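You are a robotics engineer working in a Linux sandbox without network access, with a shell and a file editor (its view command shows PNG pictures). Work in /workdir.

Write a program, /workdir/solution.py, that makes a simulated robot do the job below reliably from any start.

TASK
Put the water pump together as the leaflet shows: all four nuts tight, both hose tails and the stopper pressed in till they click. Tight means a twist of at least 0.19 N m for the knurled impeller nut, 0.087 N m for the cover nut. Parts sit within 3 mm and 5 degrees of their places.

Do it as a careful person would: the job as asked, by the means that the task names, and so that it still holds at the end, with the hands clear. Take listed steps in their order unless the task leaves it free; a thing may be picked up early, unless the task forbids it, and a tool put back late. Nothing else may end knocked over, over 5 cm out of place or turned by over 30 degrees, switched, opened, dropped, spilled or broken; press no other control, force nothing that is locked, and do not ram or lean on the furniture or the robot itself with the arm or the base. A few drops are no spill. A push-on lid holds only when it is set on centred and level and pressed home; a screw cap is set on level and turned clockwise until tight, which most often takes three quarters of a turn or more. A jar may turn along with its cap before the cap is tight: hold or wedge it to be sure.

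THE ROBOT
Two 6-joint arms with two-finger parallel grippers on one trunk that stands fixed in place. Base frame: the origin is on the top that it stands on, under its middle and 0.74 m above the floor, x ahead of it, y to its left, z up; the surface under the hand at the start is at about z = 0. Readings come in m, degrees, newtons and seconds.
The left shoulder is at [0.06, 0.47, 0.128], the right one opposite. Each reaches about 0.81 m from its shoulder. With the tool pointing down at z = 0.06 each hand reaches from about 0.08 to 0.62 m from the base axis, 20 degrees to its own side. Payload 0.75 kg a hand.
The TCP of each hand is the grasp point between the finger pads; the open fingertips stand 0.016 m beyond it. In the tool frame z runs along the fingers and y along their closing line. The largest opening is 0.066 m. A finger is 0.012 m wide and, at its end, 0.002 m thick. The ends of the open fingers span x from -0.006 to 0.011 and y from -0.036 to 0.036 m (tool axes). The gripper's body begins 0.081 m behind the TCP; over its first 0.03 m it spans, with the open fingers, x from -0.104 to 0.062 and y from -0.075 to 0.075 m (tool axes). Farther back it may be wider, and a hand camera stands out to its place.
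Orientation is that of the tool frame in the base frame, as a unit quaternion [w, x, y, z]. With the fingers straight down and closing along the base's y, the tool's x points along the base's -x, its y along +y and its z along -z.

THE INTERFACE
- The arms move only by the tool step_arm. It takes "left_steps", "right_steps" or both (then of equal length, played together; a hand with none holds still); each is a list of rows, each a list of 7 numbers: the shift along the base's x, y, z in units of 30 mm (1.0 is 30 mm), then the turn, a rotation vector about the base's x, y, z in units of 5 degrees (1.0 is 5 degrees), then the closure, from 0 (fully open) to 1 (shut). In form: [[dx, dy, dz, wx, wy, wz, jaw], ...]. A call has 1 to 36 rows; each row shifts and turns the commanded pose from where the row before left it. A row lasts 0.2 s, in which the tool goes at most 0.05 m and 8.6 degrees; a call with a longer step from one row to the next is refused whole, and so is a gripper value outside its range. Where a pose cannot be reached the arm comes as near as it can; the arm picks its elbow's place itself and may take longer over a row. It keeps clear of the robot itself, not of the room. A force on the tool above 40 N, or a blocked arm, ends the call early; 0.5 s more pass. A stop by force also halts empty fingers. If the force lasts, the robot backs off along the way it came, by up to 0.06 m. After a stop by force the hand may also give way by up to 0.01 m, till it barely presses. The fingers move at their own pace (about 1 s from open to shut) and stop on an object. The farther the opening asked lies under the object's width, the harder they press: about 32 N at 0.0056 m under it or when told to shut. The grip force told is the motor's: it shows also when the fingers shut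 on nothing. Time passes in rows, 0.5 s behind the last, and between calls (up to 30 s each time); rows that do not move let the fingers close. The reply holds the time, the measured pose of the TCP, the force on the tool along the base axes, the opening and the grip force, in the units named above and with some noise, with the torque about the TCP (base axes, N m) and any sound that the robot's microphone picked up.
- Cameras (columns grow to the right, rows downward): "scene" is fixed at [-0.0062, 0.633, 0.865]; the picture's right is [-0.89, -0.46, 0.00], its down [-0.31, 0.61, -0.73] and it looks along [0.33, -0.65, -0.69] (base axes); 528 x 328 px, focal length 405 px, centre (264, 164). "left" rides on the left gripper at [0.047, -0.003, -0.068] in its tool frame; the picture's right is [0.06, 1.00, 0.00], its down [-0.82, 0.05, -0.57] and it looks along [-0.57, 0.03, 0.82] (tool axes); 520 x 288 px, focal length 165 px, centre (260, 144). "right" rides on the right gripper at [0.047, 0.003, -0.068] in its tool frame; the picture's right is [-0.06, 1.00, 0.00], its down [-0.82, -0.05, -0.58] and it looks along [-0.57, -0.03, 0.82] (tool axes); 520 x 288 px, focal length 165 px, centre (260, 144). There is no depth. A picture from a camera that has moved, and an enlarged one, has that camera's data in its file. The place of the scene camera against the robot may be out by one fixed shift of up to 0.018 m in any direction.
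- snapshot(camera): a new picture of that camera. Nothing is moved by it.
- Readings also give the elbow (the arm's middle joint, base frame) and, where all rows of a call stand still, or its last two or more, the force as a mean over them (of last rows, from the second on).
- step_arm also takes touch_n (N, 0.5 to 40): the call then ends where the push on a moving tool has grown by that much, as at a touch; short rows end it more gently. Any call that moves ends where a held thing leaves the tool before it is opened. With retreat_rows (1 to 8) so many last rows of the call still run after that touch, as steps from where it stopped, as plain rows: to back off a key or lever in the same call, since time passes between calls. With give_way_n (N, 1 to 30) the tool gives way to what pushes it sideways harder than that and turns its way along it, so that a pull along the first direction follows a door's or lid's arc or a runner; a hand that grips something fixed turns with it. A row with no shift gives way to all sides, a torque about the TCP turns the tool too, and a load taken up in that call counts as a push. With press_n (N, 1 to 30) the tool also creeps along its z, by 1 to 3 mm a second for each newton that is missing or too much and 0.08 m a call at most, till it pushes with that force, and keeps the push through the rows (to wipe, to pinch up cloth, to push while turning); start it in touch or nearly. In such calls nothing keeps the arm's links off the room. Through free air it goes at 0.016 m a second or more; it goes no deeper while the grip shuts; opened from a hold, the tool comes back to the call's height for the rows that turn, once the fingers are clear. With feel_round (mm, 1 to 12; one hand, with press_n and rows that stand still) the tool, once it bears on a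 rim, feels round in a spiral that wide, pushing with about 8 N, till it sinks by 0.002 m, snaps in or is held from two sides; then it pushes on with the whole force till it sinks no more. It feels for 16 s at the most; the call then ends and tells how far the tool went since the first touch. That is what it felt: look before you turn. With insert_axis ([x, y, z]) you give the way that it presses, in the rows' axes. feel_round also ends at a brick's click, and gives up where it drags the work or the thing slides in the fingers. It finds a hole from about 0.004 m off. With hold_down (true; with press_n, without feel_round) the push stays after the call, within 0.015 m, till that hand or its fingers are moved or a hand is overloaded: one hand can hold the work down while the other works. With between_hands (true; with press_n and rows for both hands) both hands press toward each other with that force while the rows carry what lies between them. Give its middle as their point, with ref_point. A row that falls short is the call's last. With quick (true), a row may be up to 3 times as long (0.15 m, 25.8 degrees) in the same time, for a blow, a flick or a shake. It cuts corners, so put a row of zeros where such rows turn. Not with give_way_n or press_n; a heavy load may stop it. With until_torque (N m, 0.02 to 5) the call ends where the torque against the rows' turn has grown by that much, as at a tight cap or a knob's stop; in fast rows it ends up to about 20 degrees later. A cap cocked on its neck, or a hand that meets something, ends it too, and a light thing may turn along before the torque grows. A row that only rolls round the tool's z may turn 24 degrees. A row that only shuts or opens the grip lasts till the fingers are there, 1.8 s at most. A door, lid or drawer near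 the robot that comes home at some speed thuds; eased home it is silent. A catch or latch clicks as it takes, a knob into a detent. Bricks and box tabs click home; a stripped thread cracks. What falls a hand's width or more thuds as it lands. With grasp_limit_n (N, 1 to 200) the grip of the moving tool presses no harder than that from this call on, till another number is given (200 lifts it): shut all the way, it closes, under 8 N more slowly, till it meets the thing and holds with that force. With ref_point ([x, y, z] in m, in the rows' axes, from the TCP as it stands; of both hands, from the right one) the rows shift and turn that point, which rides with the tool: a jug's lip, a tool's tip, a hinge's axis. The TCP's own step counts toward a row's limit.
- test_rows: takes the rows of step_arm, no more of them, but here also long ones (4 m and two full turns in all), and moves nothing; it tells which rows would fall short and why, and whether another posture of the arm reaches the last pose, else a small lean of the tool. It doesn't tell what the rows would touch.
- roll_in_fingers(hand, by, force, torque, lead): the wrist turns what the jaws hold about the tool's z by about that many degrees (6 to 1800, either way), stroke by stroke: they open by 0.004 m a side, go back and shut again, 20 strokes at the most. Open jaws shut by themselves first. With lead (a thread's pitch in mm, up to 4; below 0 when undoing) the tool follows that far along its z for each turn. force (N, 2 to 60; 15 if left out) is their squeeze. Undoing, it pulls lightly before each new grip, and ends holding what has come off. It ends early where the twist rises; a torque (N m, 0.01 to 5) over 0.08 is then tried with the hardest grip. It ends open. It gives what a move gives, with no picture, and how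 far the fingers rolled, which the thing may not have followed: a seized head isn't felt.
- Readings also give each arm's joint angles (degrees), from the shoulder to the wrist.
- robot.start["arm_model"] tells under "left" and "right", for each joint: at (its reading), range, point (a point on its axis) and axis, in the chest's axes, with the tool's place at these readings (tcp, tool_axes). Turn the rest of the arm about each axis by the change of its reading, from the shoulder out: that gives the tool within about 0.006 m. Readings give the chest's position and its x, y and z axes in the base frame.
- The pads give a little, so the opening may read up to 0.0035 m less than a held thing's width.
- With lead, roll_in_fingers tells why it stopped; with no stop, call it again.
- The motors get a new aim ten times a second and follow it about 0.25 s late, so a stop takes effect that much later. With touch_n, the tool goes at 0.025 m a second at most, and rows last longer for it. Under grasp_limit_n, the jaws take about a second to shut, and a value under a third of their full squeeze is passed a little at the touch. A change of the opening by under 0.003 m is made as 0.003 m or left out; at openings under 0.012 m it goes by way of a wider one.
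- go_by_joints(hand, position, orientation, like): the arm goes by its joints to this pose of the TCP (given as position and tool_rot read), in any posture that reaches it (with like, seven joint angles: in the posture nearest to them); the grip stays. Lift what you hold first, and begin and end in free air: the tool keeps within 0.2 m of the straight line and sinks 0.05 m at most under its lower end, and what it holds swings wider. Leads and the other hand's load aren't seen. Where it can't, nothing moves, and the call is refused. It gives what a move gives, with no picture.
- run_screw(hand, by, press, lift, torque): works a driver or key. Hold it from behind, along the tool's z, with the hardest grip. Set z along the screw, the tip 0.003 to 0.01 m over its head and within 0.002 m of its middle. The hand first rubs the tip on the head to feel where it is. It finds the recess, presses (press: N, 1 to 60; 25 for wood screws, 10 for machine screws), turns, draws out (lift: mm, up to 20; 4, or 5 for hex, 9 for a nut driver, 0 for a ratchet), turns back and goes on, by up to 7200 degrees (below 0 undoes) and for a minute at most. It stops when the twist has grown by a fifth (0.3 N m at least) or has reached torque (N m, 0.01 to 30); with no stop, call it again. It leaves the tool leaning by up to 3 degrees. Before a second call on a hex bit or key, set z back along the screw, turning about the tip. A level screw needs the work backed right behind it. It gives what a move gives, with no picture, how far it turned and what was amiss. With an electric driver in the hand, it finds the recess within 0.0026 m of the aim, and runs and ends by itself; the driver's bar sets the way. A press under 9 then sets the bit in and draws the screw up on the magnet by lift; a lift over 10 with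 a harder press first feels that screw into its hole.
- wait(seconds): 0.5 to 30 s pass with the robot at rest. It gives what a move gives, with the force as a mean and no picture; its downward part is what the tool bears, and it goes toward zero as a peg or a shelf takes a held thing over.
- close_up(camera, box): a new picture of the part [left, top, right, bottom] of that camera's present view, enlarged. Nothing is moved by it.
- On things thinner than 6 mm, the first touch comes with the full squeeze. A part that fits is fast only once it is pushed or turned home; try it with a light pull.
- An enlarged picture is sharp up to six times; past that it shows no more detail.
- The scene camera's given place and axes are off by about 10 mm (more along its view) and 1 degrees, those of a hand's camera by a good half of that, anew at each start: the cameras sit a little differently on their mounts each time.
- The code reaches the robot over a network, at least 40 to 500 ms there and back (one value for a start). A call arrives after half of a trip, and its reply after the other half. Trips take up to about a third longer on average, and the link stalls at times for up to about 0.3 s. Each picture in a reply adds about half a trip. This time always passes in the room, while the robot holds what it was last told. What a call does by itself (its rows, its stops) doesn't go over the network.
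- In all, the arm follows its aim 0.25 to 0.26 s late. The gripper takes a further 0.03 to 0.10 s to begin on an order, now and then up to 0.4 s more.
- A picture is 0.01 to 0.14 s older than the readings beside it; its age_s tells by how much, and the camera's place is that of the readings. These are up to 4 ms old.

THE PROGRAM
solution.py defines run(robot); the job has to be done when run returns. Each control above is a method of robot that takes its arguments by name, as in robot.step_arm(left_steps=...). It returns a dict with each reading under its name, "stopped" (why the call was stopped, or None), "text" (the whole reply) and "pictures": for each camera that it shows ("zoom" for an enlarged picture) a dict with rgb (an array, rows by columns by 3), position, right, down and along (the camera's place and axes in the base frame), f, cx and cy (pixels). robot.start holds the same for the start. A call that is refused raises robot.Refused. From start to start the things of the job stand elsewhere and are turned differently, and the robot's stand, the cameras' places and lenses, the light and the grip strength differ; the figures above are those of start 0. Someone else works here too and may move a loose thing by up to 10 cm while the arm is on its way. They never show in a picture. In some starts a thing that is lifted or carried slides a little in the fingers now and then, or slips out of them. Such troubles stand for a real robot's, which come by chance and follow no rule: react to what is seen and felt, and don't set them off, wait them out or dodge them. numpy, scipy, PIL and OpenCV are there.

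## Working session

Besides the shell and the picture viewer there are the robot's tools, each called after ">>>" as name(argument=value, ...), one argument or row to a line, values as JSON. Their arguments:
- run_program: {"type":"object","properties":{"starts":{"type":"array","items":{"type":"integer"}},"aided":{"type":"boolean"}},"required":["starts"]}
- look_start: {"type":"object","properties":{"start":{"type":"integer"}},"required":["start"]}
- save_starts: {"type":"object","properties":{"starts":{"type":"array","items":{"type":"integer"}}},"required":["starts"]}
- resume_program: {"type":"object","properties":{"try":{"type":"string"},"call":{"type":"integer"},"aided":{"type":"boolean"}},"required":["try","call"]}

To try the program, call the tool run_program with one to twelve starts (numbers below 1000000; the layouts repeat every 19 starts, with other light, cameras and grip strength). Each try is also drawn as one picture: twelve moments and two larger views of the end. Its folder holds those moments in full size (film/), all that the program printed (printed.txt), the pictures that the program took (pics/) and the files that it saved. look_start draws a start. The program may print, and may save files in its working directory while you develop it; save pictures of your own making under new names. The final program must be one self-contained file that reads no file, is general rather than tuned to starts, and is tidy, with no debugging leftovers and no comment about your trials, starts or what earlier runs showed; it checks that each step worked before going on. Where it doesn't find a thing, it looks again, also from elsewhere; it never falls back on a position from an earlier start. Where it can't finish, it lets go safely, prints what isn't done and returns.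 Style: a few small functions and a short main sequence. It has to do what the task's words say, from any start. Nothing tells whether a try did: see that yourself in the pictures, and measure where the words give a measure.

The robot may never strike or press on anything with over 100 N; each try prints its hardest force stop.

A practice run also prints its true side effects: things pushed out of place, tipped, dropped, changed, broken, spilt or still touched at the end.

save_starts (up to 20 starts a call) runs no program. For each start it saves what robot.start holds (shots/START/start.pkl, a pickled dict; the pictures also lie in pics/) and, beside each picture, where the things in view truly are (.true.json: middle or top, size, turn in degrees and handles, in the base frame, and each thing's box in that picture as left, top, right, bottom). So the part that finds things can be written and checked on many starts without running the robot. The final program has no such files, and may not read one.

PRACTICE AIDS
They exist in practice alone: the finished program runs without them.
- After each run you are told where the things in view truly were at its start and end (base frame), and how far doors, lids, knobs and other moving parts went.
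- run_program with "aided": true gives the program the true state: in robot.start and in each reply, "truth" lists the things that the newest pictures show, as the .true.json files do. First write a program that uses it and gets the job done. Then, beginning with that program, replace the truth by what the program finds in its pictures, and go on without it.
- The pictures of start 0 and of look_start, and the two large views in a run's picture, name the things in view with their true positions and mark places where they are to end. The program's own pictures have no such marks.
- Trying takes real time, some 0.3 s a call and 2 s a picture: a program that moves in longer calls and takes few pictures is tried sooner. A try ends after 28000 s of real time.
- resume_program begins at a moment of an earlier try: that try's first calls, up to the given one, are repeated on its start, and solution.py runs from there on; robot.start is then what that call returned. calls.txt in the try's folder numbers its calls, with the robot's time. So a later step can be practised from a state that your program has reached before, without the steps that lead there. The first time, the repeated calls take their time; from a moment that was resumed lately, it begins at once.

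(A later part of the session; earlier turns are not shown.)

```bash
cd /workdir && cat src/e_plan.py src/f_look.py
```

```text
# ---------------------------------------------------------------- the bench, and ways through it

TRUNK = Shape((0, 0, 0, "0 0 any, 60 0 any, 60 70 any, 35 70 any, 35 900 any, 0 900"))
ARM_BASE = Shape((0, 0, 0, "0 0 any, 100 0 any, 100 25 any, 55 25 any, 55 180 any, 0 180"))
MOTOR_BOXES = [((0, 0, -0.119), (0.07, 0.07, 0.006)), ((-0.055, 0, -0.06), (0.025, 0.035, 0.03))]


def box_distance(points, T, middle, half):
    return (np.abs(carry(inv(T), points) - middle) - half).max(1)


class Bench:
    """All that is known of the work place. Boxes are (pose, middle, half size), balls (x, y, z, radius)."""

    def __init__(self, robot):
        self.arms, self.motor = [Arm(robot, side) for side in ("left", "right")], Thing("motor", MOTOR, mounted=True)
        self.things, self.site = pump_parts(self.motor), np.eye(4)
        self.board, self.leaflet, self.balls, self.ground = None, None, np.zeros((0, 4)), np.zeros((0, 3))

    def solids(self, skip=()):
        skip = [*skip, *[arm.held for arm in self.arms]]
        body = [] if self.motor.T is None else [(MOTOR_BODY, self.motor.T)]
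        return body + [(t.shape, t.T) for t in [self.motor, *self.things] if t.T is not None and t not in skip]

    def clearance(self, points, skip=()):
        """How far points are from all that stands on the table."""
        d, boxes = np.full(len(points), 0.07), [self.leaflet] if self.leaflet else []
        if self.motor.T is not None:
            boxes += [(self.motor.T, *box) for box in MOTOR_BOXES]
        for shape, T in self.solids(skip) + [(TRUNK, np.eye(4))] + [(ARM_BASE, pose(a.shoulder * [1, 1, 0])) for a in self.arms]:
            near = np.flatnonzero(((points - carry(T, shape.middle)) ** 2).sum(1) < (shape.radius + 0.06) ** 2)
            d[near] = np.minimum(d[near], shape.distance(carry(inv(T), points[near])))
        low = np.flatnonzero(points[:, 2] < 0.08)
        d[low] = np.minimum(d[low], (cdist(points[low], self.balls[:, :3]) - self.balls[:, 3]).min(1, initial=1))
        return np.min([d] + [box_distance(points, *box) for box in boxes], 0)

    def floor(self, points):
        """How far points are from the table and the board."""
        return np.minimum(points[:, 2], box_distance(points, *self.board) if self.board else points[:, 2] - BOARD_TOP)

    def room(self, arm, T, width, skip=(), load=False):
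        """The least clearance (m) of hand, forearm and load at each pose of the hand."""
        T, points = T.reshape(-1, 4, 4), hand_points(width)
        if load and arm.held:
            outline = carry(arm.hold, arm.held.shape.fixed[0][::5])
            points = np.r_[points, np.c_[outline, np.zeros(len(outline))]]
        elbow, wrist, _ = forward(arm.joints(T))
        links = arm.shoulder + np.stack([wrist + (elbow - wrist) * u for u in (0, 0.2, 0.4)], 1)
        world = np.concatenate([carry(T, points[:, :3]), links], 1).reshape(-1, 3)
        d = np.minimum(self.clearance(world, skip), self.floor(world))
        return (d.reshape(len(T), -1) - np.r_[points[:, 3], [0.035] * 3]).min(1)

    def merit(self, arm, T, width, skip=()):
        """Rates poses of the hand by their clearance and joint room; at -inf they are unfit."""
        shape, T = T.shape[:-2], T.reshape(-1, 4, 4)
        slack, room = joint_room(arm.joints(T)), np.zeros(len(T))
        for some in np.array_split(np.flatnonzero(slack > 2), len(T) // 400 + 1):
            if len(some):
                room[some] = self.room(arm, T[some], width, skip) / MM
        return np.where(room > 0.6, -2 / np.maximum(room, 0.1) - 12 / np.maximum(slack, 1), -np.inf).reshape(shape)

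    def path(self, arm, corners):
        """The joint path through these corners in steps of a row, or None if it passes too near something."""
        path = [corners[0]]
        for a, b in zip(corners, corners[1:]):
            step = gap(*arm.hands(np.array([a, b])))
            path += list(np.linspace(a, b, int(max(norm(step[:3]) / 26, np.abs(b - a).max() / 6)) + 2)[1:])
        T = arm.hands(np.array(path))
        room = self.room(arm, T, arm.width, load=True)
        from_ends = [room[i] + 0.25 * norm(T[:, :3, 3] - T[i, :3, 3], axis=1) for i in (0, -1)]
        return np.array(path[1:]) if np.all(room > np.min(from_ends, 0).clip(max=0.025) - 0.004) else None

    def travel(self, arm, q):
        """Takes the arm to these joint angles, by raised corners where the straight way is not free."""
        routes = [[arm.aim, q]]
        for spread in np.linspace(2, 18, 300):
            swing = RNG.normal(size=(2, 6)) * [1, 0, 1, 0, 1, 0] * spread - RNG.uniform(0, 2.5, (2, 1)) * spread * np.eye(6)[1]
            routes.append([arm.aim, *np.clip([arm.aim, q] + swing, JOINT_LOW, JOINT_HIGH), q])
        for route in routes:
            path = self.path(arm, route)
            if path is not None:
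                arm.bias = np.zeros(6)
                arm.drive(path, learn=not arm.adrift)
                return arm.anchor() if arm.adrift else None
        raise Failed(f"there is no free way for the {arm.side} arm")

    def park(self, arm):
        self.travel(arm, np.array([np.copysign(12, arm.shoulder[1]), -22, 92, 0, 95, 0]))

    def go(self, arm, T):
        """Takes this hand to pose T, and the other one out of its way."""
        for other in self.arms:
            if other is not arm and other.q[0] * np.sign(other.shoulder[1]) < 8:
                self.park(other)
        self.travel(arm, arm.joints(T)[0])

# ---------------------------------------------------------------- getting one's bearings

def viewpoints(bench, arm, point, distance, leans=(0, 15, 30, 45)):
    """Free poses of the hand from which its camera sees the point clear of the fingers."""
    turn, lean, roll = np.array(list(product(range(-60, 61, 30), leans, range(-90, 91, 45)))).T
    T = leaning(bearing(point - arm.shoulder) + turn, lean, roll)
    T[:, :3, 3] = point - carry(T, [arm.lens[:3, 3]])[:, 0] - distance * (T[:, :3, :3] @ [-0.29, 0, 0.957])
    return T[(joint_room(arm.joints(T)) > 12) & (bench.room(arm, T, FULL_OPENING, load=True) > 0.02)]


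def look_down(bench, point, radius, distance, whim=0.0, arms=None):
    """A picture of the ball round a point, from above and past all else; with whim, from a chance side."""
    for arm in arms or sorted(bench.arms, key=lambda arm: norm(arm.shoulder - point) + whim * RNG.normal() / 20):
        poses = viewpoints(bench, arm, point, distance)
        if len(poses):
            sight = (poses @ arm.lens)[:, :3, 3] - point
            free = bench.clearance((point + sight[:, None] * np.linspace(0.3, 0.9, 8)[:, None]).reshape(-1, 3))
            cost = angle(sight, UP) / 10 + np.abs(arm.joints(poses) - arm.q).sum(1) / 150 + whim * RNG.normal(size=len(poses))
            bench.go(arm, poses[np.argmin(cost - 200 * free.reshape(len(poses), -1).min(1).clip(max=0.03))])
            if arm.width < 0.06 and not arm.held:
                arm.open(FULL_OPENING)
            return arm, arm.view(point, radius)
    raise Failed("there is no place to look from")


def look(bench, arm, thing, T=None, margin=0.008):
    """A close-up of a thing, with all that may hide it as screens."""
    T = thing.T if T is None else T
    view = arm.view(carry(T, thing.shape.middle), thing.shape.radius + margin)
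    view.screens = [s for s in bench.solids([thing]) if norm(s[1][:3, 3] - T[:3, 3]) < 0.2]
    if arm.held and arm.held is not thing:
        view.screens.append((arm.held.shape, arm.hand @ arm.hold))
    return view


def patches(view, mask, height):
    """The connected patches of a mask, the largest first: (area in square mm, place on that level, mask)."""
    mask = cv2.morphologyEx(mask.astype(np.uint8), cv2.MORPH_OPEN, np.ones((3, 3)))
    count, labels, stats, centres = cv2.connectedComponentsWithStats(cv2.morphologyEx(mask, cv2.MORPH_CLOSE, np.ones((5, 5))))
    places = view.on_plane(centres, height)
    areas = stats[:, 4] * (carry(inv(view.T), places)[:, 2] / view.f / MM) ** 2
    return [(areas[i], places[i], labels == i) for i in np.argsort(-areas) if i > 0 and areas[i] > 40]


def sight_motor(view, T, turns):
    """Seeks the motor widely round pose T; gives its pose and the share of its edges that were found."""
    reach = view.f * 0.06 / norm(T[:3, 3] - view.T[:3, 3])
    fits = [fit([view], MOTOR, start, doubt(10, 15, 6, 6), reaches=(16, 10, 6, 4, 3))
            for start in scan(view, MOTOR, np.array([rise(h) @ T @ spin(a) for a in turns for h in (-0.02, 0, 0.02)]), reach)[:12]]
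    return max(fits, key=lambda f: f[1])


def fit_trims(bench):
    """Fits both arms' trims, and the motor's place on the board, to all sightings of the motor."""
    spread = np.r_[np.tile([2.5] * 5 + [3, 3, 3, 1.5, 1.5, 3, 6, 6, 6], 2), 50, 50, 10]

    def motor(x):
        return nudge(bench.motor.T, [x[28], x[29], 0, 0, 0, x[30]])

    def misses(x):
        rows = [x / spread]
        for arm, trim in zip(bench.arms, (x[:14], x[14:28])):
            if arm.sightings:
                q, seen = map(np.array, zip(*arm.sightings))
                rows.append((gap(arm.hands(q, trim) @ arm.lens @ seen, motor(x)) / np.repeat([0.3, 0.12], 3)).ravel())
        return np.concatenate(rows)
    x = least_squares(misses, np.r_[bench.arms[0].trim, bench.arms[1].trim, 0, 0, 0], loss="soft_l1", f_scale=2).x
    bench.arms[0].trim, bench.arms[1].trim, bench.motor.T = x[:14], x[14:28], motor(x)


def find_motor(bench):
    """Looks at each large blue thing till one is the motor."""
    for y, arm in product((0, -0.15, 0.15, -0.3, 0.3), bench.arms):
        with suppress(Failed):
            view = look_down(bench, np.array([0.3, y, 0.1]), 1, 0.33, arms=[arm])[1]
            for area, place, _ in patches(view, view.tints == BLUE, FLANGE_TOP):
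                if area > 2500 and 0.1 < place[0] < 0.55 and abs(place[1]) < 0.4:
                    near = look_down(bench, place, 0.11, 0.25, arms=[arm])[1]
                    T, share = sight_motor(near, pose(place), range(0, 120, 10))
                    if share > 0.55:
                        bench.motor.T = pose([*T[:2, 3], FLANGE_TOP]) @ spin(bearing(T[:2, 0]))
                        arm.sightings.append((near.q, inv(near.T) @ T))
                        return fit_trims(bench)
    raise Failed("the motor is not to be seen")


def calibrate(bench, arm):
    """Looks at the motor from several sides, and learns from that where the hand truly is."""
    motor, tried = bench.motor, []
    for _ in range(16):
        wide = len(arm.sightings) < 3
        poses = viewpoints(bench, arm, motor.middle, 0.22 if wide else 0.16, leans=(0, 20, 40))
        if tried:
            unlike = norm((arm.joints(poses)[:, None] - tried) * [2, 2, 2, 1, 1, 0.7], axis=2).min(1)
            bench.go(arm, poses[np.argsort(unlike)[int(len(poses) * RNG.uniform(0.85, 0.99))]])
        else:
            bench.go(arm, poses[np.abs(arm.joints(poses) - arm.q).sum(1).argmin()])
        tried.append(arm.q)
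        view = look(bench, arm, motor, margin=0.035 if wide else 0)
        T, share = sight_motor(view, motor.T, range(-16, 17, 8)) if wide else best_fit(
            [view], MOTOR, motor.T, doubt(3, 3, 1, 1.5), tries=10, reaches=(24, 16, 10, 6, 4, 3))
        if share > 0.55:
            arm.sightings.append((view.q, inv(view.T) @ T))
            fit_trims(bench)
        if len(arm.sightings) >= 8:
            return
    raise Failed(f"the {arm.side} camera does not find the motor")


def find_leaflet(bench, views):
    """The box that the leaflet fills: it rises from the nearest edge of the large white patch behind the motor."""
    points = np.zeros((0, 3))
    for view in views:
        ground = carry(inv(bench.site), view.on_plane(view.grid(1), BOARD_TOP).reshape(-1, 3)).reshape(*view.tints.shape, 3)
        light = view.tone.mean(2) > 1.08 * np.median(view.tone.mean(2)[view.tints <= WOOD])
        behind = (np.abs(ground[..., 0] - 0.3) < 0.2) & (np.abs(ground[..., 1]) < 0.45)
        for area, _, mask in patches(view, (view.tints == GREY) & light & behind, BOARD_TOP):
            if area > 6000:
                points = np.r_[points, ground[mask]]
    if not len(points):
        raise Failed("the leaflet is not to be seen")
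    near = np.percentile(points[:, 0], 0.2)
    sides = np.percentile(points[points[:, 0] < near + 0.04, 1], [0, 100])
    return bench.site, (near + 0.1, sides.mean(), 0.15), (0.1, np.ptp(sides) / 2 + 0.01, 0.15)


def get_bearings(bench):
    """Learns the hands' true poses, and finds the motor, the way it faces and the leaflet."""
    for arm in bench.arms:
        bench.travel(arm, np.array([np.copysign(25, arm.shoulder[1]), -8, 102, 0, 78, 0]))
        arm.learn_lens()
    find_motor(bench)
    for arm in bench.arms:
        calibrate(bench, arm)
    views = [look_down(bench, bench.motor.T[:3, 3] + [0.07, 0, -0.05], 1, 0.33, arms=[arm])[1] for arm in bench.arms[::-1]]
    for view in views:
        view.screens = bench.solids()
    bench.motor.T = max(bench.motor.T @ spin(np.arange(0, 360, 120)),
                        key=lambda T: sum(fit([view], MOTOR_FOOT, T, doubt(3, 2, 0.5, 1), reaches=(6, 4, 3))[1] for view in views))
    bench.site = pose(bench.motor.T[:3, 3] * [1, 1, 0]) @ spin((bearing(bench.motor.T[:2, 0]) + 45) % 90 - 45)
    bench.leaflet = find_leaflet(bench, views)


# ---------------------------------------------------------------- finding the parts

def open_ground(bench, view, margin=0.003):
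    """The pixels at which the camera sees the ground past the fingers and all known things."""
    px = view.grid(4)
    free = view.shows(view.on_plane(px.reshape(-1, 2), 0.02))
    for height in (0.005, 0.014, 0.022, 0.03, 0.045, 0.06, 0.08, 0.1, 0.13):
        free[free] = bench.clearance(view.on_plane(px.reshape(-1, 2)[free], height)) > margin
    return cv2.resize(free.reshape(px.shape[:2]).astype(np.uint8), view.size, interpolation=cv2.INTER_NEAREST) > 0


def blobs(view, free):
    """The patches that are not ground and have a sharp outline, as stains in the wood have not."""
    spans = [(cv2.dilate(view.tone, np.ones((n, n))) - cv2.erode(view.tone, np.ones((n, n)))).max(2) for n in (4, 11)]
    found = []
    for tints in ([GREY], [BLUE], [RED], range(RED + 1, len(TINTS))):
        for area, place, mask in patches(view, np.isin(view.tints, tints) & free, 0.02):
            border = cv2.morphologyEx(mask.astype(np.uint8), cv2.MORPH_GRADIENT, np.ones((3, 3))) > 0
            if np.percentile(spans[0][border], 80) > 18 and np.percentile(spans[0][border] / (spans[1][border] + 1), 80) > 0.5:
                found.append((area, place, mask))
    return sorted(found, key=lambda blob: -blob[0])


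def suspects(bench, view, blob):
    """The loose parts that may be this blob, by its colour and size."""
    tint = np.bincount(view.tints[blob[2]]).argmax()
    return [t for t in bench.things if not t.mounted and 0.04 < blob[0] / (np.pi * (t.shape.radius / MM) ** 2) < 1.6
            and max(PAINTS[paint][tint] for paint in t.shape.paint if paint != "any") >= 0.6]


def resting_poses(thing, view, place):
    """The ways in which the thing may rest so that its middle shows where the place does."""
    shape, around = thing.shape, ray(np.arange(0, 360, 10))
    x, y = np.clip(view.pixels(place + around * (shape.radius + 0.008)), 0, view.size - 1).astype(int).T
    board, wood = (view.tints[y, x] == tint for tint in (BOARD, WOOD))
    ways = [(0, floor) for floor, seen in ((BOARD_TOP, board.sum() > 2), (0, wood.sum() > 2)) if seen] or [(0, BOARD_TOP)]
    outward = ray(bearing(around[wood].sum(0) - around[board].sum(0)))
    poses = []
    for tilt in thing.tilts:
        slopes = [] if len(ways) < 2 else [18] if tilt == 90 else [a for a in (11, 22, 35, 50) if a * shape.radius < 1.3]
        yaws = np.arange(0, 360, 10) if tilt == 90 else np.arange(0, thing.period, 10) if thing.period > 15 else [0]
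        for yaw, roll, (slope, floor) in product(yaws, shape.rolls[::2] if tilt == 90 else shape.rolls,
                                                 ways + [(a, 0) for a in slopes] + [(0, 2 * BOARD_TOP)] * (shape is GASKET)):
            T = pose(turn=np.cross(UP, outward) * slope) @ spin(yaw) @ pose(turn=[0, tilt, 0]) @ spin(roll) @ pose(-shape.middle)
            poses.append(pose(view.on_plane(view.pixels(place), floor - carry(T, shape.fixed[0])[:, 2].min())) @ T)
    return np.array(poses)


def recognise(view, thing, blob):
    """How well the thing explains the blob, and at which pose."""
    shape, (_, place, mask), results = thing.shape, blob, []
    reach = view.f * (0.006 + 0.35 * shape.radius) / norm(place - view.T[:3, 3])
    for T in scan(view, shape, resting_poses(thing, view, place), reach)[:12]:
        T, share = fit([view], shape, T, doubt(3, 2, 5, 8), reaches=(9, 6, 4, 3))
        if thing.period > 15:
            T = max(T @ spin(np.arange(0, 120 if shape is GASKET else 1, 3)), key=lambda T: view.match(shape, T, 3)[3].mean())
            T, share = fit([view], shape, T, doubt(3, 2, 5, 8), reaches=(4, 3))
        paint, covered = likeness(view, shape, T, mask)
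        results.append((share * paint * covered ** 0.5, T))
    return max(results, key=lambda result: result[0])


def examine(bench, place, area, whim):
    """Takes a close look at what lies at this place, and notes which part it is, if any."""
    radius = 0.025 + np.sqrt(area) * 0.55 * MM
    for _ in range(2):
        view = look_down(bench, place, radius, 0.13 + radius, whim)[1]
        near = [blob for blob in blobs(view, open_ground(bench, view)) if norm(blob[1] - place) < radius * 0.7]
        if not near or not (near[0][2][[6, -7]].any() or near[0][0] > 3 * area):
            break
        area, place, _ = near[0]
        radius = max(radius, 0.025 + np.sqrt(area) * 0.55 * MM)
    if not near:
        return
    view.screens = [s for s in bench.solids() if norm(s[1][:3, 3] - place) < 0.2]
    things = sorted(suspects(bench, view, near[0]), key=lambda t: -1 if t.T is None else t.score)
    results = {t.shape: t for t in things[::-1]}.values()
    results = sorted([(*recognise(view, thing, near[0]), thing) for thing in results], key=lambda result: -result[0])
    for score, T, thing in results:
        if score > max(0.36, 0.8 * results[0][0]) and (thing.T is None or score > thing.score):
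            thing.T, thing.score = T, score
            return


def note_board(bench, view, free):
    """Adds the picture's board and wood to those seen before, and fits the board's rectangle to them."""
    px = view.grid(6).reshape(-1, 2)
    x, y = px.astype(int).T
    points, tints = view.on_plane(px, BOARD_TOP), view.tints[y, x]
    keep = free[y, x] & (tints <= WOOD) & (angle(view.T[:3, 3] - points, UP) < 50)
    bench.ground = np.r_[bench.ground, np.c_[carry(inv(bench.site), points)[:, :2], 1 - 2 * tints][keep]]
    low, high = np.full(2, -1.0), np.full(2, 1.0)
    for axis in (0, 1, 0, 1):
        strip = bench.ground[(bench.ground[:, 1 - axis] > low[1 - axis]) & (bench.ground[:, 1 - axis] < high[1 - axis])]
        strip = strip[np.argsort(strip[:, axis])]
        total = np.cumsum(strip[:, 2])
        if (strip[:, 2] > 0).sum() < 300:
            return
        last = np.argmax(total - np.minimum.accumulate(total))
        low[axis], high[axis] = strip[[total[:last + 1].argmin(), last], axis]
    bench.board = bench.site, (*(low + high) / 2, 0), (*(high - low) / 2, BOARD_TOP)


def note_clutter(bench, views):
    """Fills what else lies on the board, such as the gasket's rest and the nut driver, with balls."""
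    balls = []
    for view in views:
        px = view.grid(1)
        ground = view.on_plane(px.reshape(-1, 2), BOARD_TOP)
        inside = (np.abs(carry(inv(bench.site), ground) - bench.board[1]) < np.array(bench.board[2]) - [0.008, 0.008, -1]).all(1)
        inside &= angle(view.T[:3, 3] - ground, UP) < 45
        mask = (view.tints != BOARD) & inside.reshape(px.shape[:2]) & open_ground(bench, view, 0.002)
        depth = cv2.distanceTransform(np.pad(mask.astype(np.uint8), 1), cv2.DIST_L2, 5)[1:-1, 1:-1]
        for pixel, size in zip(*[a[(depth > 3) & (depth > cv2.dilate(depth, np.ones((5, 5))) - 0.3)] for a in (px, depth)]):
            radius = min(size * carry(inv(view.T), view.on_plane(pixel, 0.02))[2] / view.f, 0.017)
            ball = np.r_[view.on_plane(pixel, BOARD_TOP + radius), radius]
            if radius > 0.003 and norm(np.reshape(balls, (-1, 4)) - ball, axis=1).min(initial=1) > 0.7 * radius:
                balls.append(ball)
    balls = np.reshape(balls, (-1, 4))
    bench.balls = balls[bench.clearance(balls[:, :3], [t for t in bench.things if t.shape is GASKET]) > balls[:, 3] + 0.006]


def sweep(bench, wanted, near=None, whim=0.0):
    """Looks over the table piece by piece, from a place outward, till the wanted parts are found."""
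    local = np.array(list(product(np.arange(-0.28, 0.3, 0.02), np.arange(-0.52, 0.53, 0.02), [BOARD_TOP])))
    places, views, examined = carry(bench.site, local), [], np.zeros((0, 3))
    order = local @ [0.3, 1, 0] + 2 * (np.abs(local[:, :2]) > [0.19, 0.41]).any(1) if near is None else norm(places - near, axis=1)
    places = places[np.argsort(order)]
    places = places[places[:, 0] > 0]
    while any(thing.T is None for thing in wanted):
        places = places[bench.clearance(places + 0.01 * UP) > 0.004]
        if not len(places):
            break
        spot = places[norm(places - places[0], axis=1) < 0.11].mean(0)
        try:
            view = look_down(bench, spot if bench.clearance(spot[None] + 0.05 * UP) > 0.02 else places[0], 0.085, 0.21, whim)[1]
        except Failed:
            places = places[norm(places - places[0], axis=1) > 0.03]
            continue
        free = open_ground(bench, view)
        note_board(bench, view, free)
        views.append(view)
        seen = np.pad(cv2.erode(np.pad(free.astype(np.uint8), 1), np.ones((21, 21)))[1:-1, 1:-1], 1)
        x, y = np.clip(view.pixels(places) + 1, 0, view.size + 1).astype(int).T
        places = places[1:][((seen[y, x] == 0) | (angle(view.T[:3, 3] - places, UP) > 50))[1:]]
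        for blob in blobs(view, free):
            area, place, _ = blob
            fresh = norm(examined - place, axis=1).min(initial=1) > 0.015 and bench.clearance(place[None]) > 0.003
            if fresh and angle(view.T[:3, 3] - place, UP) < 55 and any(t.T is None for t in suspects(bench, view, blob)):
                examined = np.r_[examined, [place]]
                with suppress(Failed):
                    examine(bench, place, area, whim)
    return views


def find_again(bench, thing, near):
    """Seeks a part that is not where it was, more than once and from other sides."""
    for whim in (0, 1, 2):
        if thing.T is None:
            sweep(bench, [thing], near, whim)
    if thing.T is None:
        raise Failed(f"the {thing.name} is not to be found")
```

```bash
cd /workdir && cat src/g_handle.py; cat dev/build.py dev/dbg.py dev/common.py dev/off.py dev/collect.py; ls dev/src_old
```

```text
# ---------------------------------------------------------------- picking and placing

LEANS = (0, 15, -15, 30, -30, 45, -45, 55, -55)
STANDOFF = 0.045


def locate(bench, arm, thing, spread, least=0.3):
    """Fits the thing's pose to a close-up from where the hand is."""
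    view = look(bench, arm, thing, margin=1.5 * spread[0] * MM + 0.002)
    if thing is arm.held:
        thing.T = arm.hand @ arm.hold
    reach = view.f * spread[0] * MM / norm(thing.middle - view.T[:3, 3])
    reaches, spins = [r for r in (24, 16, 10) if r < 2 * reach] + [6, 4, 3], thing.shape.rolls
    T, share = max((best_fit([view], thing.shape, thing.T @ spin(a), spread, tries=24 // len(spins), reaches=reaches)
                    for a in spins), key=lambda f: f[1])
    NOTE(bench, view, [(thing.shape, T)], f"{thing.name} {share:.2f} {gap(thing.T, T)}")
    if share < least:
        raise Failed(f"the {thing.name} is not where it should be")
    thing.T = T


def check_hold(bench, arm, spread=doubt(3, 2, 5, 3)):
    """Sees how the part sits in the fingers."""
    thing = arm.held
    if abs(arm.width - thing.width + 0.0015) > 0.004:
        raise Failed(f"the {thing.name} is not in the fingers")
    thing.T = arm.hand @ arm.hold
    locate(bench, arm, thing, spread)
    arm.hold = inv(arm.hand) @ thing.T


def reach_merit(bench, arm, thing, goals, grips, lift):
    """For each grip (rows) and goal (columns): how well the hand can bring the part down there."""
    T = goals[None] @ grips[:, None]
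    return sum(bench.merit(arm, rise(h) @ T, thing.width + 0.003, [thing]) for h in (thing.let_go * MM, lift))


def choose_grip(bench, thing, goals, lift, leans=LEANS):
    """The best (merit, arm, grip) to take the thing from where it lies to one of the goals."""
    options = []
    for arm in bench.arms:
        grips, cost = thing.grips(leans)
        merit = sum(bench.merit(arm, thing.T @ grips @ rise(-back), thing.opening) for back in (0, STANDOFF)) - cost
        fit_to_pick = [i for i in np.argsort(-merit) if merit[i] > -np.inf]
        fit_to_pick = fit_to_pick[:30] + fit_to_pick[30::len(fit_to_pick) // 50 + 1]
        if fit_to_pick:
            merit = merit[fit_to_pick] + reach_merit(bench, arm, thing, goals, grips[fit_to_pick], lift).max(1)
            options.append((merit.max(), arm, grips[fit_to_pick[merit.argmax()]]))
    return max(options, key=lambda option: option[0], default=(-np.inf, None, None))


def pick(bench, arm, thing, grip):
    arm.open(thing.opening)
    bench.go(arm, thing.T @ grip @ rise(-STANDOFF))
    locate(bench, arm, thing, doubt(5, 3, 3, 5))
    arm.glide(thing.T @ grip @ rise(-0.02), learn=True)
    locate(bench, arm, thing, doubt(3, 2, 2, 2))
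    print('  at', arm.arrive(thing.T @ grip, within=0.7, depth=1))
    arm.shut(thing.force)
    print("  shut", arm.width, arm.reply[arm.side + "_grip_force"], gap(arm.hand, thing.T @ grip))
    arm.held, arm.hold = thing, inv(arm.hand) @ thing.T
    arm.glide(rise(0.05) @ arm.hand, 5)
    check_hold(bench, arm)


def release(arm):
    thing = arm.held
    thing.T = arm.hand @ arm.hold
    arm.relax()
    arm.open(min(thing.width + (0.004 if thing.let_go else 0.007), FULL_OPENING))
    arm.held = None


def seat_pose(thing):
    return thing.base.T @ thing.seat


def height_over_seat(bench, arm, thing):
    """Looks how far (mm) a part that was put on stands above its seat."""
    seat = seat_pose(thing)
    view = look(bench, arm, thing, seat @ rise(thing.entry * MM / 2), thing.entry * MM / 3 + 0.003)
    fits = [fit([view], thing.shape, seat @ rise(h * MM) @ spin(a), doubt(0.7, 2, 1.5, 4), reaches=(10, 6, 4, 3))
            for h in np.arange(-1, thing.entry + 3, 1.5) for a in thing.shape.rolls]
    T, share = max(fits, key=lambda f: f[1])
    NOTE(bench, view, [(thing.shape, T)], f"{thing.name} seat {share:.2f} {gap(seat, T)}")
    if share < 0.25:
        raise Failed(f"the {thing.name} is not on the pump")
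    thing.T = T
    return gap(seat, T)[2]


def line_up(bench, arm, thing):
    """Brings the held part over its seat, and looks at both."""
    def over(height):
        return seat_pose(thing) @ rise((thing.entry + height) * MM) @ inv(arm.hold)
    if thing.shape is COVER:
        aside = pose(ray(np.arange(0, 360, 20)) * 0.11) @ over(35)
        seen = carry(inv(aside @ arm.lens), [thing.base.middle])[:, 0]
        aside = aside[(bench.merit(arm, aside, arm.width) > -np.inf) & (np.abs(seen[:, 1] / seen[:, 2]) < 0.5)]
        bench.go(arm, nearest(arm, aside))
        locate(bench, arm, thing.base, doubt(3, 0.3, 0.15, 1))
    bench.go(arm, over(30))
    arm.glide(over(15), learn=True)
    check_hold(bench, arm)
    if thing.shape is not COVER:
        locate(bench, arm, thing.base, doubt(2, 0.7, 0.3, 1))


def probe(bench, arm, thing, shift):
    """Sets the held part down lightly, so many mm off where its seat seems to be; tells whether it went in."""
    slope = arm.rates(arm.hold)[1, :3]
    hover = pose((shift + 4 * slope / slope[2]) * MM) @ seat_pose(thing) @ rise(thing.entry * MM)
    arm.arrive(hover @ inv(arm.hold), arm.hold, 0.3, 1.8)
    off = gap(seat_pose(thing), arm.hand @ arm.hold)
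    h0 = off
    for push in (off[2] - thing.entry - 1, 3, 2, 2):
        arm.sink(push)
        off = gap(seat_pose(thing), arm.hand @ arm.hold)
        if off[2] < thing.entry - 3.5 or arm.force[2] > 9:
            break
    print("  probe", shift[:2], h0[:3] - 4 * slope / slope[2], off[:3], arm.force)
    if off[2] < thing.entry - thing.bite:
        check_hold(bench, arm, doubt(1, 1, 3, 2))
        off = gap(seat_pose(thing), thing.T)
        print("  in", off)
    return off[2] < thing.entry - thing.bite and norm(off[:2]) < 4


def put_on(bench, arm, thing):
    """Threads the held part onto its seat, as far as it goes with a light push, and lets go.

    A camera tells depth poorly, so the tries are spread along its line of sight."""
    seats = thing.seat @ thing.spins
    thing.seat = seats[reach_merit(bench, arm, thing, thing.base.T @ seats, inv(arm.hold)[None], (thing.entry + 25) * MM)[0].argmax()]
    for tries, depth in enumerate([-0.5, -1.5, 0.5, -2.5, 1.5, 0, -1, 1, -2, -3] * 3):
        if tries % 5 == 0:
            line_up(bench, arm, thing)
        sight = (arm.hand @ arm.hold)[:3, 3] - (arm.hand @ arm.lens)[:3, 3]
        sight = sight / norm(sight) * [1, 1, 0]
        if probe(bench, arm, thing, depth * sight * norm(sight) ** 2 + RNG.normal(size=3) * [1, 1, 0] * min(tries / 15, 0.6)):
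            for level in [*np.arange(thing.entry - 10, thing.let_go + 1, -9), thing.let_go - 1]:
                goal = seat_pose(thing) @ rise(level * MM) @ inv(arm.hold)
                goal[:2, 3] = arm.hand[:2, 3]
                if gap(goal, arm.hand)[2] > 3 and arm.glide(goal, 3)[2] < -4:
                    break
            print("  let go", gap(seat_pose(thing), arm.hand @ arm.hold), arm.force)
            return release(arm)
        arm.glide(seat_pose(thing) @ rise((thing.entry + 15) * MM) @ inv(arm.hold), 3)
    raise Failed(f"the {thing.name} does not go on")


def back_off(arm, height=0.05):
    """Draws the opened hand up and a little back."""
    arm.glide(rise(height) @ arm.hand @ rise(-0.01), 5)


def stroke_plan(bench, nut, opening):
    """The arm, the hand's pose in the middle of a stroke and the stroke's angle that turn the nut best."""
    rolls, options = np.arange(0, 360, 4), []
    for arm, (heading, lean) in product(bench.arms, [(0, 0), *product(range(0, 360, 30), (5, 10, 15, 20))]):
        off_axis = arm.frames(arm.trim)[1][:3, 3] * [0.5, 0.5, 0]
        T = seat_pose(nut) @ rise(nut.turned_at * MM) @ leaning(heading, lean, rolls) @ pose(off_axis + [0, 0, 0.003])
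        merit = bench.merit(arm, T, opening, [nut])
        for half in range(4, 9):
            worst = np.min([np.roll(merit, i) for i in range(-half, half + 1)], 0)
            options.append((worst.max() + min(half, 6) + half / 5 - lean / 5, arm, T[worst.argmax()], 8 * half, lean))
    best = max(options, key=lambda option: option[0])
    print("  stroke", best[0], best[1].side, best[3:])
    if best[0] == -np.inf:
        raise Failed(f"no hand has room to turn the {nut.name}")
    return best[1:4]


def screw(bench, nut):
    """Runs a nut that stands on its thread down by short strokes, and tightens it."""
    opening = nut.width + 0.005
    arm, middle, stroke = stroke_plan(bench, nut, opening)
    middle = inv(seat_pose(nut)) @ middle
    arm.open(opening + 0.01)
    bench.go(arm, seat_pose(nut) @ rise(0.06) @ middle)
    locate(bench, arm, nut.base, doubt(2, 0.7, 0.3, 1))
    arm.glide(seat_pose(nut) @ rise(0.03) @ middle, learn=True)
    height = height_over_seat(bench, arm, nut)
    arm.open(opening)
    print("  at", arm.arrive(seat_pose(nut) @ middle, within=0.7))
    arm.play(arm.roll_rows(stroke / 2))
    tw = []
    for _ in range(int((height - 1) / nut.pitch * 360 / max(stroke, 60))):
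        arm.play(arm.jaw_row(opening) + arm.roll_rows(-stroke) + arm.jaw_row(0) + arm.roll_rows(stroke), grasp_limit_n=nut.run_grip)
        tw.append(round(100 * arm.twist))
    print("  run", tw)
    turned, firm = stroke, 0
    for tries in range(45):
        arm.play(arm.jaw_row(opening) + arm.roll_rows(-turned) + arm.jaw_row(0), grasp_limit_n=200)
        goal, twists = nut.twist * (1.1 - 0.005 * tries), [0]
        for turned in range(8, stroke + 1, 8):
            arm.play(arm.roll_rows(8))
            twists.append(arm.twist)
            if twists[-1] > goal and (twists[-2] > goal or twists[-1] > 1.2 * goal):
                firm += 1
                break
        print("  tight", tries, np.round(np.array(twists[1:]) * 100).astype(int), arm.width)
        if firm == 3:
            break
    arm.play(arm.jaw_row(opening) + arm.roll_rows(stroke / 2 - turned))
    arm.glide(seat_pose(nut) @ rise(0.035) @ middle, 5)
    if height_over_seat(bench, arm, nut) > 2.2 or firm < 3:
        raise Failed(f"the {nut.name} is not tight")


def press(bench, thing, top, opening):
    """Pushes a part home with the fingertips on a face that lies so many mm above its foot."""
    turn, lean = np.array(list(product(range(0, 360, 15), (0, 8, -8, 16, -16, 24, -24, 32, -32)))).T
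    tips = rise(top * MM) @ leaning(turn, lean) @ pose(np.outer(-4 * np.sign(lean), [MM, 0, 0]))
    seat, lift = seat_pose(thing), gap(seat_pose(thing), thing.T)[2] * MM
    merits = [sum(bench.merit(arm, seat @ rise(h) @ tips, opening, [thing, bench.motor]) for h in (0, lift + 0.03))
              - np.abs(lean) / 4 for arm in bench.arms]
    which, best = np.unravel_index(np.argmax(merits), np.shape(merits))
    arm = bench.arms[which]
    print("  press", arm.side, lean[best], np.max(merits))
    arm.open(opening)
    bench.go(arm, seat @ rise(lift + 0.04) @ tips[best])
    arm.glide(seat @ rise(lift + 0.025) @ tips[best], learn=True)
    lift = height_over_seat(bench, arm, thing) * MM
    home = aligned(thing.T) @ rise(-lift) @ tips[best]
    arm.arrive(rise(lift + 0.004) @ home, within=0.8, depth=2.5)
    aim, force = np.array([0, 0, lift + 0.004]), np.zeros(3)
    for _ in range(30):
        aim += np.r_[0.12 * force[:2] * (force[2] > 10), -np.clip((33 - force[2]) / 3.5, 1, 6)] * MM
        arm.glide(pose(aim) @ home, 2)
        force = arm.force
        print("   push", aim * 1e3, gap(home, arm.hand), force)
        if force[2] > 32:
            break
    arm.glide(rise(lift + 0.035) @ home, 3)
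    return arm
# usage: build.py main.py [checkpoint.pkl]
import sys,glob,base64,zlib,pickle
src=''.join(open(f).read() for f in sorted(glob.glob('/workdir/src/*.py')))
if len(sys.argv)>1:
    src+=open('/workdir/dev/dbg.py').read()
    ck='None'
    if len(sys.argv)>2:
        raw=open(sys.argv[2],'rb').read(); ck='pickle.loads(zlib.decompress(base64.b64decode(%r)))'%base64.b64encode(zlib.compress(raw)); print('resume at call',pickle.loads(raw)['n'])
    src+='\nCK=%s\n'%ck+open(sys.argv[1]).read()
compile(src,'solution.py','exec'); open('/workdir/solution.py','w').write(src); print(len(src.splitlines()),'lines')

# ================= development only
import pickle, base64, traceback, time, zlib
np.set_printoptions(precision=2,suppress=True,linewidth=170)
START0={'stopped': None, 't': 0.0, 'left_position': [0.3001, 0.4697, 0.3264], 'left_tool_rot': [-0.004, 0.001, 1.0, 0.001], 'left_force': [0.3, 0.3, -0.7], 'left_torque': [0.01, 0.04, -0.01], 'left_width': 0.0659, 'left_grip_force': 0.0, 'left_joint angles': [0.2, -19.2, 0.0, 90.7, -0.1, 109.0, 0.0], 'left_elbow': [0.0168, 0.4701, 0.431], 'right_position': [0.3049, -0.1818, 0.3287], 'right_tool_rot': [-0.004, 0.0, 1.0, -0.006], 'right_force': [-0.3, 0.2, -1.1], 'right_torque': [0.03, 0.02, 0.03], 'right_width': 0.0659, 'right_grip_force': 0.1, 'right_joint angles': [49.7, 8.4, 0.0, 59.6, 0.0, 112.8, 49.6], 'right_elbow': [0.1269, -0.3918, 0.416], 'chest position': [-0.0001, 0.0001, 0.1281], 'chest axes': [[1.0, 0.0004, 0.0], [-0.0004, 1.0, 0.0], [0.0, 0.0, 1.0]], 'pictures': {'scene': {'position': [-0.0062, 0.633, 0.865], 'right': [-0.89, -0.4559, 0.0], 'down': [-0.3127, 0.6105, -0.7277], 'along': [0.3318, -0.6476, -0.6859], 'f': 405.1, 'cx': 264.0, 'cy': 164.0, 'age_s': 0.046, 'rgb': None}, 'right': {'position': [0.2594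, -0.1791, 0.3984], 'right': [0.0592, 0.9982, -0.0104], 'down': [0.822, -0.0429, 0.5678], 'along': [0.5663, -0.0422, -0.8231], 'f': 164.6, 'cx': 260.0, 'cy': 144.0, 'age_s': 0.043, 'rgb': None}, 'left': {'position': [0.2548, 0.4656, 0.3948], 'right': [-0.0571, 0.9983, 0.0036], 'down': [0.8219, 0.0449, 0.568], 'along': [0.5669, 0.0354, -0.8231], 'f': 164.6, 'cx': 260.0, 'cy': 144.0, 'age_s': 0.038, 'rgb': None}}, 'arm_model': {'left': {'at': [0.2, -19.23, 0.0, 90.74, -0.08, 108.95, -0.02], 'range': [[-175.0, 175.0], [-104.0, 70.0], [0.0, 0.0], [2.0, 178.0], [-175.0, 175.0], [-105.0, 126.0], [-175.0, 175.0]], 'point': [[0.06, 0.47, -0.048], [0.06, 0.47, 0.0], [0.06, 0.47, 0.0], [0.0174, 0.4701, 0.3029], [0.2071, 0.4695, 0.3663], [0.3019, 0.4692, 0.398], [0.3011, 0.4693, 0.2933]], 'axis': [[0.0, 0.0, -1.0], [0.0035, 1.0, 0.0], [0.0, 0.0, 0.0], [0.0035, 1.0, 0.0], [-0.9484, 0.0033, -0.3171], [0.003, 1.0, 0.0014], [0.0081, -0.0014, 1.0]], 'slides': [False, False, False, False, False, False, False], 'tcp': [0.3004, 0.4694, 0.1983], 'tool_axes': [[-1.0, 0.0026, 0.0073], [0.0026, 1.0, 0.0014], [-0.0073, 0.0014, -1.0]]}, 'right': {'at': [49.67, 8.38, 0.0, 59.62, -0.05, 112.82, 49.59], 'range': [[-175.0, 175.0], [-104.0, 70.0], [0.0, 0.0], [2.0, 178.0], [-175.0, 175.0], [-105.0, 126.0], [-175.0, 175.0]], 'point': [[0.06, -0.47, -0.048], [0.06, -0.47, 0.0], [0.06, -0.47, 0.0], [0.1264, -0.3917, 0.2881], [0.2465, -0.2504, 0.363], [0.3065, -0.1797, 0.4005], [0.3056, -0.1809, 0.2958]], 'axis': [[0.0, 0.0, 1.0], [-0.7623, 0.6472, 0.0], [0.0, 0.0, 0.0], [-0.7623, 0.6472, 0.0], [0.6001, 0.7068, 0.3745], [-0.7621, 0.6475, -0.0008], [-0.0087, -0.0114, -0.9999]], 'slides': [False, False, False, False, False, False, False], 'tcp': [0.3048, -0.182, 0.2008], 'tool_axes': [[-1.0, -0.0002, 0.0079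], [-0.0003, 0.9999, -0.0114], [-0.0079, -0.0114, -0.9999]]}}}
for _p in START0['pictures'].values(): _p['rgb']=np.zeros((288,520,3),np.uint8)
class Counted:
    def __init__(s,r,n=0): s.r=r; s.n=n; s.start=START0 if CK else r.start; s.Refused=r.Refused; s.t=0
    def __getattr__(s,k):
        f=getattr(s.r,k)
        def call(**kw):
            s.n+=1; out=f(**kw); s.t=out.get('t',s.t)
            if out.get('stopped'): print('  STOP',s.n,k,out['stopped'])
            return out
        return call
def draw(v,items,sc=1,col=(255,0,255)):
    im=cv2.resize(v.rgb,None,fx=sc,fy=sc,interpolation=cv2.INTER_CUBIC)
    for sh,T in items:
        for u in (v.pixels(carry(T,v.match(sh,T,3)[0]))+.5)*sc-.5:
            cv2.circle(im,tuple(np.round(u*4).astype(int).tolist()),2,col,-1,cv2.LINE_AA,2)
    return im
SHOTS=[]
def shot(b,v,items,tag):
    n=b.robot.n; im=draw(v,items); t=f'{n} {tag}'
    cv2.putText(im,t,(3,12),cv2.FONT_HERSHEY_SIMPLEX,0.42,(0,0,0),3); cv2.putText(im,t,(3,12),cv2.FONT_HERSHEY_SIMPLEX,0.42,(255,255,0),1)
    cv2.imwrite(f's{n:04d}_{tag.split()[0]}.png',im[...,::-1])
    SHOTS.append(dict(n=n,tag=tag,name=tag.split()[0],rgb=v.rgb,f=v.f,cx=v.centre[0]+.5,cy=v.centre[1]+.5,T=v.T,fingers=v.fingers,poses=[T for _,T in items]))
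def dump(): pickle.dump(SHOTS,open('shots.pkl','wb'))
def checkpoint(b,tag,**extra):
    A=[{k:(v.name if isinstance(v,Thing) else v) for k,v in vars(a).items() if k not in('robot','reply')} for a in b.arms]
    st=dict(n=b.robot.n,arms=A,things={t.name:{k:v for k,v in vars(t).items() if k in('T','seat')} for t in [b.motor,*b.things]},
            rest={k:v for k,v in vars(b).items() if k in('board','site')},extra=extra,rng=RNG.bit_generator.state)
    pickle.dump(st,open(f'ck_{tag}.pkl','wb')); print('CK',tag,'call',b.robot.n,'t',b.robot.t)
def restore(b,st):
    by={t.name:t for t in [b.motor,*b.things]}
    for k,v in st['things'].items(): vars(by[k]).update(v)
    for a,d in zip(b.arms,st['arms']): vars(a).update(d); a.held=by.get(a.held)
    vars(b).update(st['rest']); b.robot.n=st['n']; RNG.bit_generator.state=st['rng']
def NOTE(b,v,items,tag):
    shot(b,v,items,tag)
    if not tag.startswith('calib'): print(' ',b.robot.n,tag)
HEX=range(0,360,30)
def make_things():
    return [Thing('ring',RING,30,[5.5,7]),Thing('seal',SEAL,24,[7,9]),Thing('impeller',IMPELLER,57,[5.5,7]),Thing('knurled',KNURLED,26,[6,8]),
        Thing('gasket',GASKET,22.4,[2.5],reach=46.8,force=15),Thing('cover',COVER,62,[60],(0,180)),
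        *[Thing(f'nut{i}',NUT,11.5,[11],HEX) for i in range(3)],
        Thing('black tail',hose_tail('black'),16,[37]),Thing('orange tail',hose_tail('orange'),16,[37]),Thing('stopper',STOPPER,14,[24]),Thing('strainer',STRAINER,25,[22])]
TN={'ring':'ceramic seal ring','seal':'sprung shaft seal','impeller':'brass impeller','knurled':'knurled impeller nut','gasket':'pump gasket','cover':'pump cover','nut':'cover nut','black tail':'black hose tail','orange tail':'orange hose tail','stopper':'priming stopper','strainer':'inlet strainer'}
def from_truth(b,truth):
    truth=list(truth)
    m=[t for t in truth if t['name']=='pump motor'][0]['centre']
    b.motor.T=pose([m[0],m[1],FLANGE_TOP]); b.site=pose([m[0],m[1],FLANGE_TOP]); b.board=(b.site,(0.145,0,-0.131),(0.275,0.35,0.006))
    for th in b.things:
        c=[t for t in truth if t['name']==TN[th.name.rstrip('012')]]
        if not c: print('no truth',th.name); continue
        t=c[0]; truth.remove(t)
        R=spin(t['yaw']+90)@pose(turn=[0,t['tilt'],0]); th.T=pose(t['centre'])@R@pose(-th.shape.middle)

np.set_printoptions(precision=1)
VERB=[0]
_glide=Arm.glide
def glide(s,T,*a,**k):
    m=_glide(s,T,*a,**k)
    if VERB[0]: print('    g',s.robot.n,m,'bias',s.bias)
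    return m
Arm.glide=glide

LOG=[]
_send=Arm.play
def send(s,rows,**k):
    q0=s.q; _send(s,rows,**k); r=s.reply
    LOG.append(dict(side=s.side,q0=q0,q=s.q,cmd=s.command,push=s.way,bias=s.bias,sag=s.sag,fr=s.friction,aim=s.aim,F=r[s.side+'_force'],M=r[s.side+'_torque'],held=s.held and s.held.name,n=s.robot.n))
    for k in r:
        if 'sound' in k or 'hear' in k: print('  SOUND',s.robot.n,k,r[k])
Arm.play=send
_dump=dump
def dump(): _dump(); pickle.dump(LOG,open('log.pkl','wb'))
SPINS=spin(np.arange(0,360,15))
def begin(robot):
    b=Bench(Counted(robot)); b.things=make_things(); from_truth(b,TRUTH)
    T={t.name:t for t in b.things}
    def S(n,base,at,entry,spins=SPINS): t=T[n]; t.base=base; t.seat=pose(np.array(at)*MM); t.entry=entry; t.spins=spins
    S('ring',b.motor,(0,0,0),47); S('seal',b.motor,(0,0,9),38); S('impeller',b.motor,(0,0,23),24); S('knurled',b.motor,(0,0,37),10)
    S('gasket',b.motor,(0,0,0),30,spin(np.array([0,120,240]))); S('cover',b.motor,(0,0,3),27,spin(np.array([0])))
    for i in range(3): S(f'nut{i}',T['cover'],STUDS[i]+[0,0,7.4],19.6)
    S('black tail',T['cover'],(0,17.45,51.8),16); S('orange tail',T['cover'],(0,-17.45,51.8),16); S('stopper',T['cover'],(24,0,51.8),16)
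    S('strainer',T['black tail'],(0,0,24),26)
    T['gasket'].let_go=25.5
    b.boxes=[(b.site,(0.07+x,0.245,-0.119),(0.006,0.066,0.006)) for x in (-.03,.03)]+[(b.site,(0.17,-0.135,-0.11),(0.017,0.052,0.015)),(b.site,(0.17,-0.25,-0.11),(0.008,0.067,0.008))]
    for n in ('nut0','nut1','nut2'): T[n].let_go=6; T[n].turned_at=16; T[n].pitch=1; T[n].twist=0.2; T[n].run_grip=200
    k=T['knurled']; k.bite=0.7; k.let_go=8; k.turned_at=5; k.pitch=1.25; k.twist=0.33; k.run_grip=16
    if CK:
        for v in CK['things'].values():
            if v['seat'] is None: del v['seat']
        restore(b,CK)
    else:
        for a in b.arms[::-1]:
            b.travel(a,np.array([np.copysign(25,a.shoulder[1]),-8,102,0,78,0.]))
            a.learn_lens(); calibrate(b,a)
        checkpoint(b,'cal')
    return b,{t.name:t for t in b.things}
def run(robot):
    try: main(*begin(robot))
    except Exception: print(traceback.format_exc()[-700:])
    dump()

def fetch(b,th,leans=LEANS):
    m,a,g=choose_grip(b,th,seat_pose(th)@th.spins,(th.entry+25)*MM,leans); print(th.name,round(m,1),a and (a.side,round(angle(g[:3,2],-UP)),g[:3,3]*1e3))
    pick(b,a,th,g); return a
def mount(b,th):
    a=fetch(b,th); put_on(b,a,th); a.glide(rise(0.05)@a.hand,5); return a,height_over_seat(b,a,th)
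def extra(r): return [l for l in r['text'].split('\n') if not l.startswith(('left','right_','chest','t:'))]
def tru(b,name,cam='scene'):
    r=b.robot.snapshot(camera=cam)
    return [(t['centre'],t['yaw'],t['tilt']) for t in r.get('truth',[]) if t['name']==name]
def axis_grip(a,T,h,turn,lean=0):
    """hand pose with roll axis on the z of T at height h (mm)"""
    tip=a.frames(a.trim)[1]
    return T@rise(h*MM)@leaning(turn,lean)@rise(-tip[2,3])@tip
def refind(b,a,th):
    a.open(0.066); P=viewpoints(b,a,th.middle,[0.14],leans=(0,15,30)); b.go(a,nearest(a,P))
    v=look(b,a,th,margin=0.012); F=[]
    for dy in range(-45,46,15):
      for roll in (0,20,40):
        T=nudge(th.T@pose(th.shape.middle),[0,0,0,0,0,dy])@spin(roll)@pose(-th.shape.middle)
        F.append(best_fit([v],th.shape,T,doubt(4,2,5,10),tries=4,reaches=(24,16,10,6,4,3)))
    T,s=max(F,key=lambda f:f[1]); NOTE(b,v,[(th.shape,T)],f'{th.name} refind {s:.2f} {gap(th.T,T)}'); th.T=T
import glob
for f in sorted(glob.glob('/workdir/src/*.py')): exec(open(f).read())
exec(open('/workdir/dev/tools.py').read())
def shots(run): 
    out={}
    for s in pickle.load(open(f'/workdir/runs/{run}/shots.pkl','rb')):
        v=View(s,s['T'],s['fingers']); v.poses=s['poses']; v.tag=s['tag']; v.name=s['name']; out[s['n']]=v
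    return out
def ck(run,tag): return pickle.load(open(f'/workdir/runs/{run}/ck_{tag}.pkl','rb'))
def survey_data(run):
    d=pickle.load(open(f'/workdir/runs/{run}/survey.pkl','rb')); V=[]
    for o in d['views']:
        o['rgb']=cv2.imdecode(o['jpg'],1); v=View(o,o['T'],o['fingers']); v.kind=o['kind']; v.truth=o.get('truth'); v.of=o.get('of'); v.side=o['side']; v.run=run; V.append(v)
    return d,V
RUNS=[f'042_start{i}' for i in range(20,32) if i!=27]
def NOTE(*a): pass
CK=None
def spot_view(b,spot,radius):
    for a in sorted(b.arms,key=lambda a:norm(a.shoulder-spot)):
        P=viewpoints(b,a,spot,[0.21],leans=(0,15,30,45))
        if not len(P): continue
        eye=(P@a.lens)[:,:3,3]
        line=spot+(eye-spot)[:,None]*np.linspace(.25,.9,8)[:,None]
        free=b.distance(line.reshape(-1,3)).reshape(len(P),-1).min(1)
        cost=angle(eye-spot,UP)/10+np.abs(a.joints(P)-a.q).sum(1)/150-np.minimum(free,0.03)*200
        b.go(a,P[cost.argmin()]); return a,a.view(spot,radius)
    return None,None
def pack(v,**k): return dict(jpg=cv2.imencode('.png',v.rgb)[1],f=v.f,cx=v.centre[0]+.5,cy=v.centre[1]+.5,T=v.T,fingers=v.fingers,**k)
def run(robot):
    OUT=[]; b=Bench(Counted(robot)); TR=robot.start['truth']
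    try:
        m=[t for t in TR if t['name']=='pump motor'][0]['centre']
        b.motor.T=pose([m[0],m[1],FLANGE_TOP]); b.site=b.motor.T; b.board=(b.site,(0.145,0,-0.131),(0.275,0.35,0.006))
        for a in b.arms[::-1]:
            b.travel(a,np.array([np.copysign(25,a.shoulder[1]),-8,102,0,78,0.]))
            a.learn_lens(); OUT.append(pack(a.view(a.hand[:3,3]+a.hand[:3,2]*.1,1),kind='first',side=a.side))
            calibrate(b,a)
        g=carry(b.site,np.array(list(product(np.arange(-.2,.2,.02),np.arange(-.42,.43,.02),[-.125]))))
        g=g[(b.distance(g+[0,0,.025])>0.004)|(np.abs(g[:,:2]-m[:2]).max(1)>0.08)]; g=g[np.argsort(g[:,1]+0.3*g[:,0])]; done=[]
        while len(g):
            spot=g[norm(g-g[0],axis=1)<0.11].mean(0)
            if norm(spot[:2]-m[:2])<0.08: spot=g[0]
            a,v=spot_view(b,spot,0.085)
            if v is None: g=g[norm(g-spot,axis=1)>0.05]; g=g[1:]; continue
            v.screens=[(MOTOR,b.motor.T),(MOTOR_BODY,b.motor.T)]
            seen=np.all([v.shows(g+d) for d in ([.012,.012,0],[-.012,.012,0],[.012,-.012,0],[-.012,-.012,0])],0)&(angle(v.T[:3,3]-g,UP)<50); seen[0]=True; g=g[~seen]
            tr=b.robot.snapshot(camera=a.side)['truth'] if 0 else LAST[0]
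            OUT.append(pack(v,kind='tile',side=a.side,truth=tr))
            for t in tr:
                c=np.array(t['centre'])
                if t['name'] in('pump motor','pump leaflet','pump work board','gasket rest') or not v.shows(c[None])[0] or sum(norm(c-d)<.003 for d in done)>1: continue
                done.append(c); w=a.view(c,max(t['size'])/2+0.018); OUT.append(pack(w,kind='near',side=a.side,truth=LAST[0],of=t))
    except Exception: print(traceback.format_exc()[-500:])
    pickle.dump(dict(views=OUT,motor=b.motor.T,start=TR),open('survey.pkl','wb')); print(sum(o['kind']=='tile' for o in OUT),len(OUT))
LAST=[None]
_g=Counted.__getattr__
def ga(s,k):
    f=_g(s,k)
    def call(**kw):
        r=f(**kw)
        if k=='close_up': LAST[0]=r.get('truth')
        return r
    return call
Counted.__getattr__=ga
a_geom.py
b_fit.py
c_parts.py
d_arm.py
e_plan.py
f_find.py
f_look.py
g_handle.py
```

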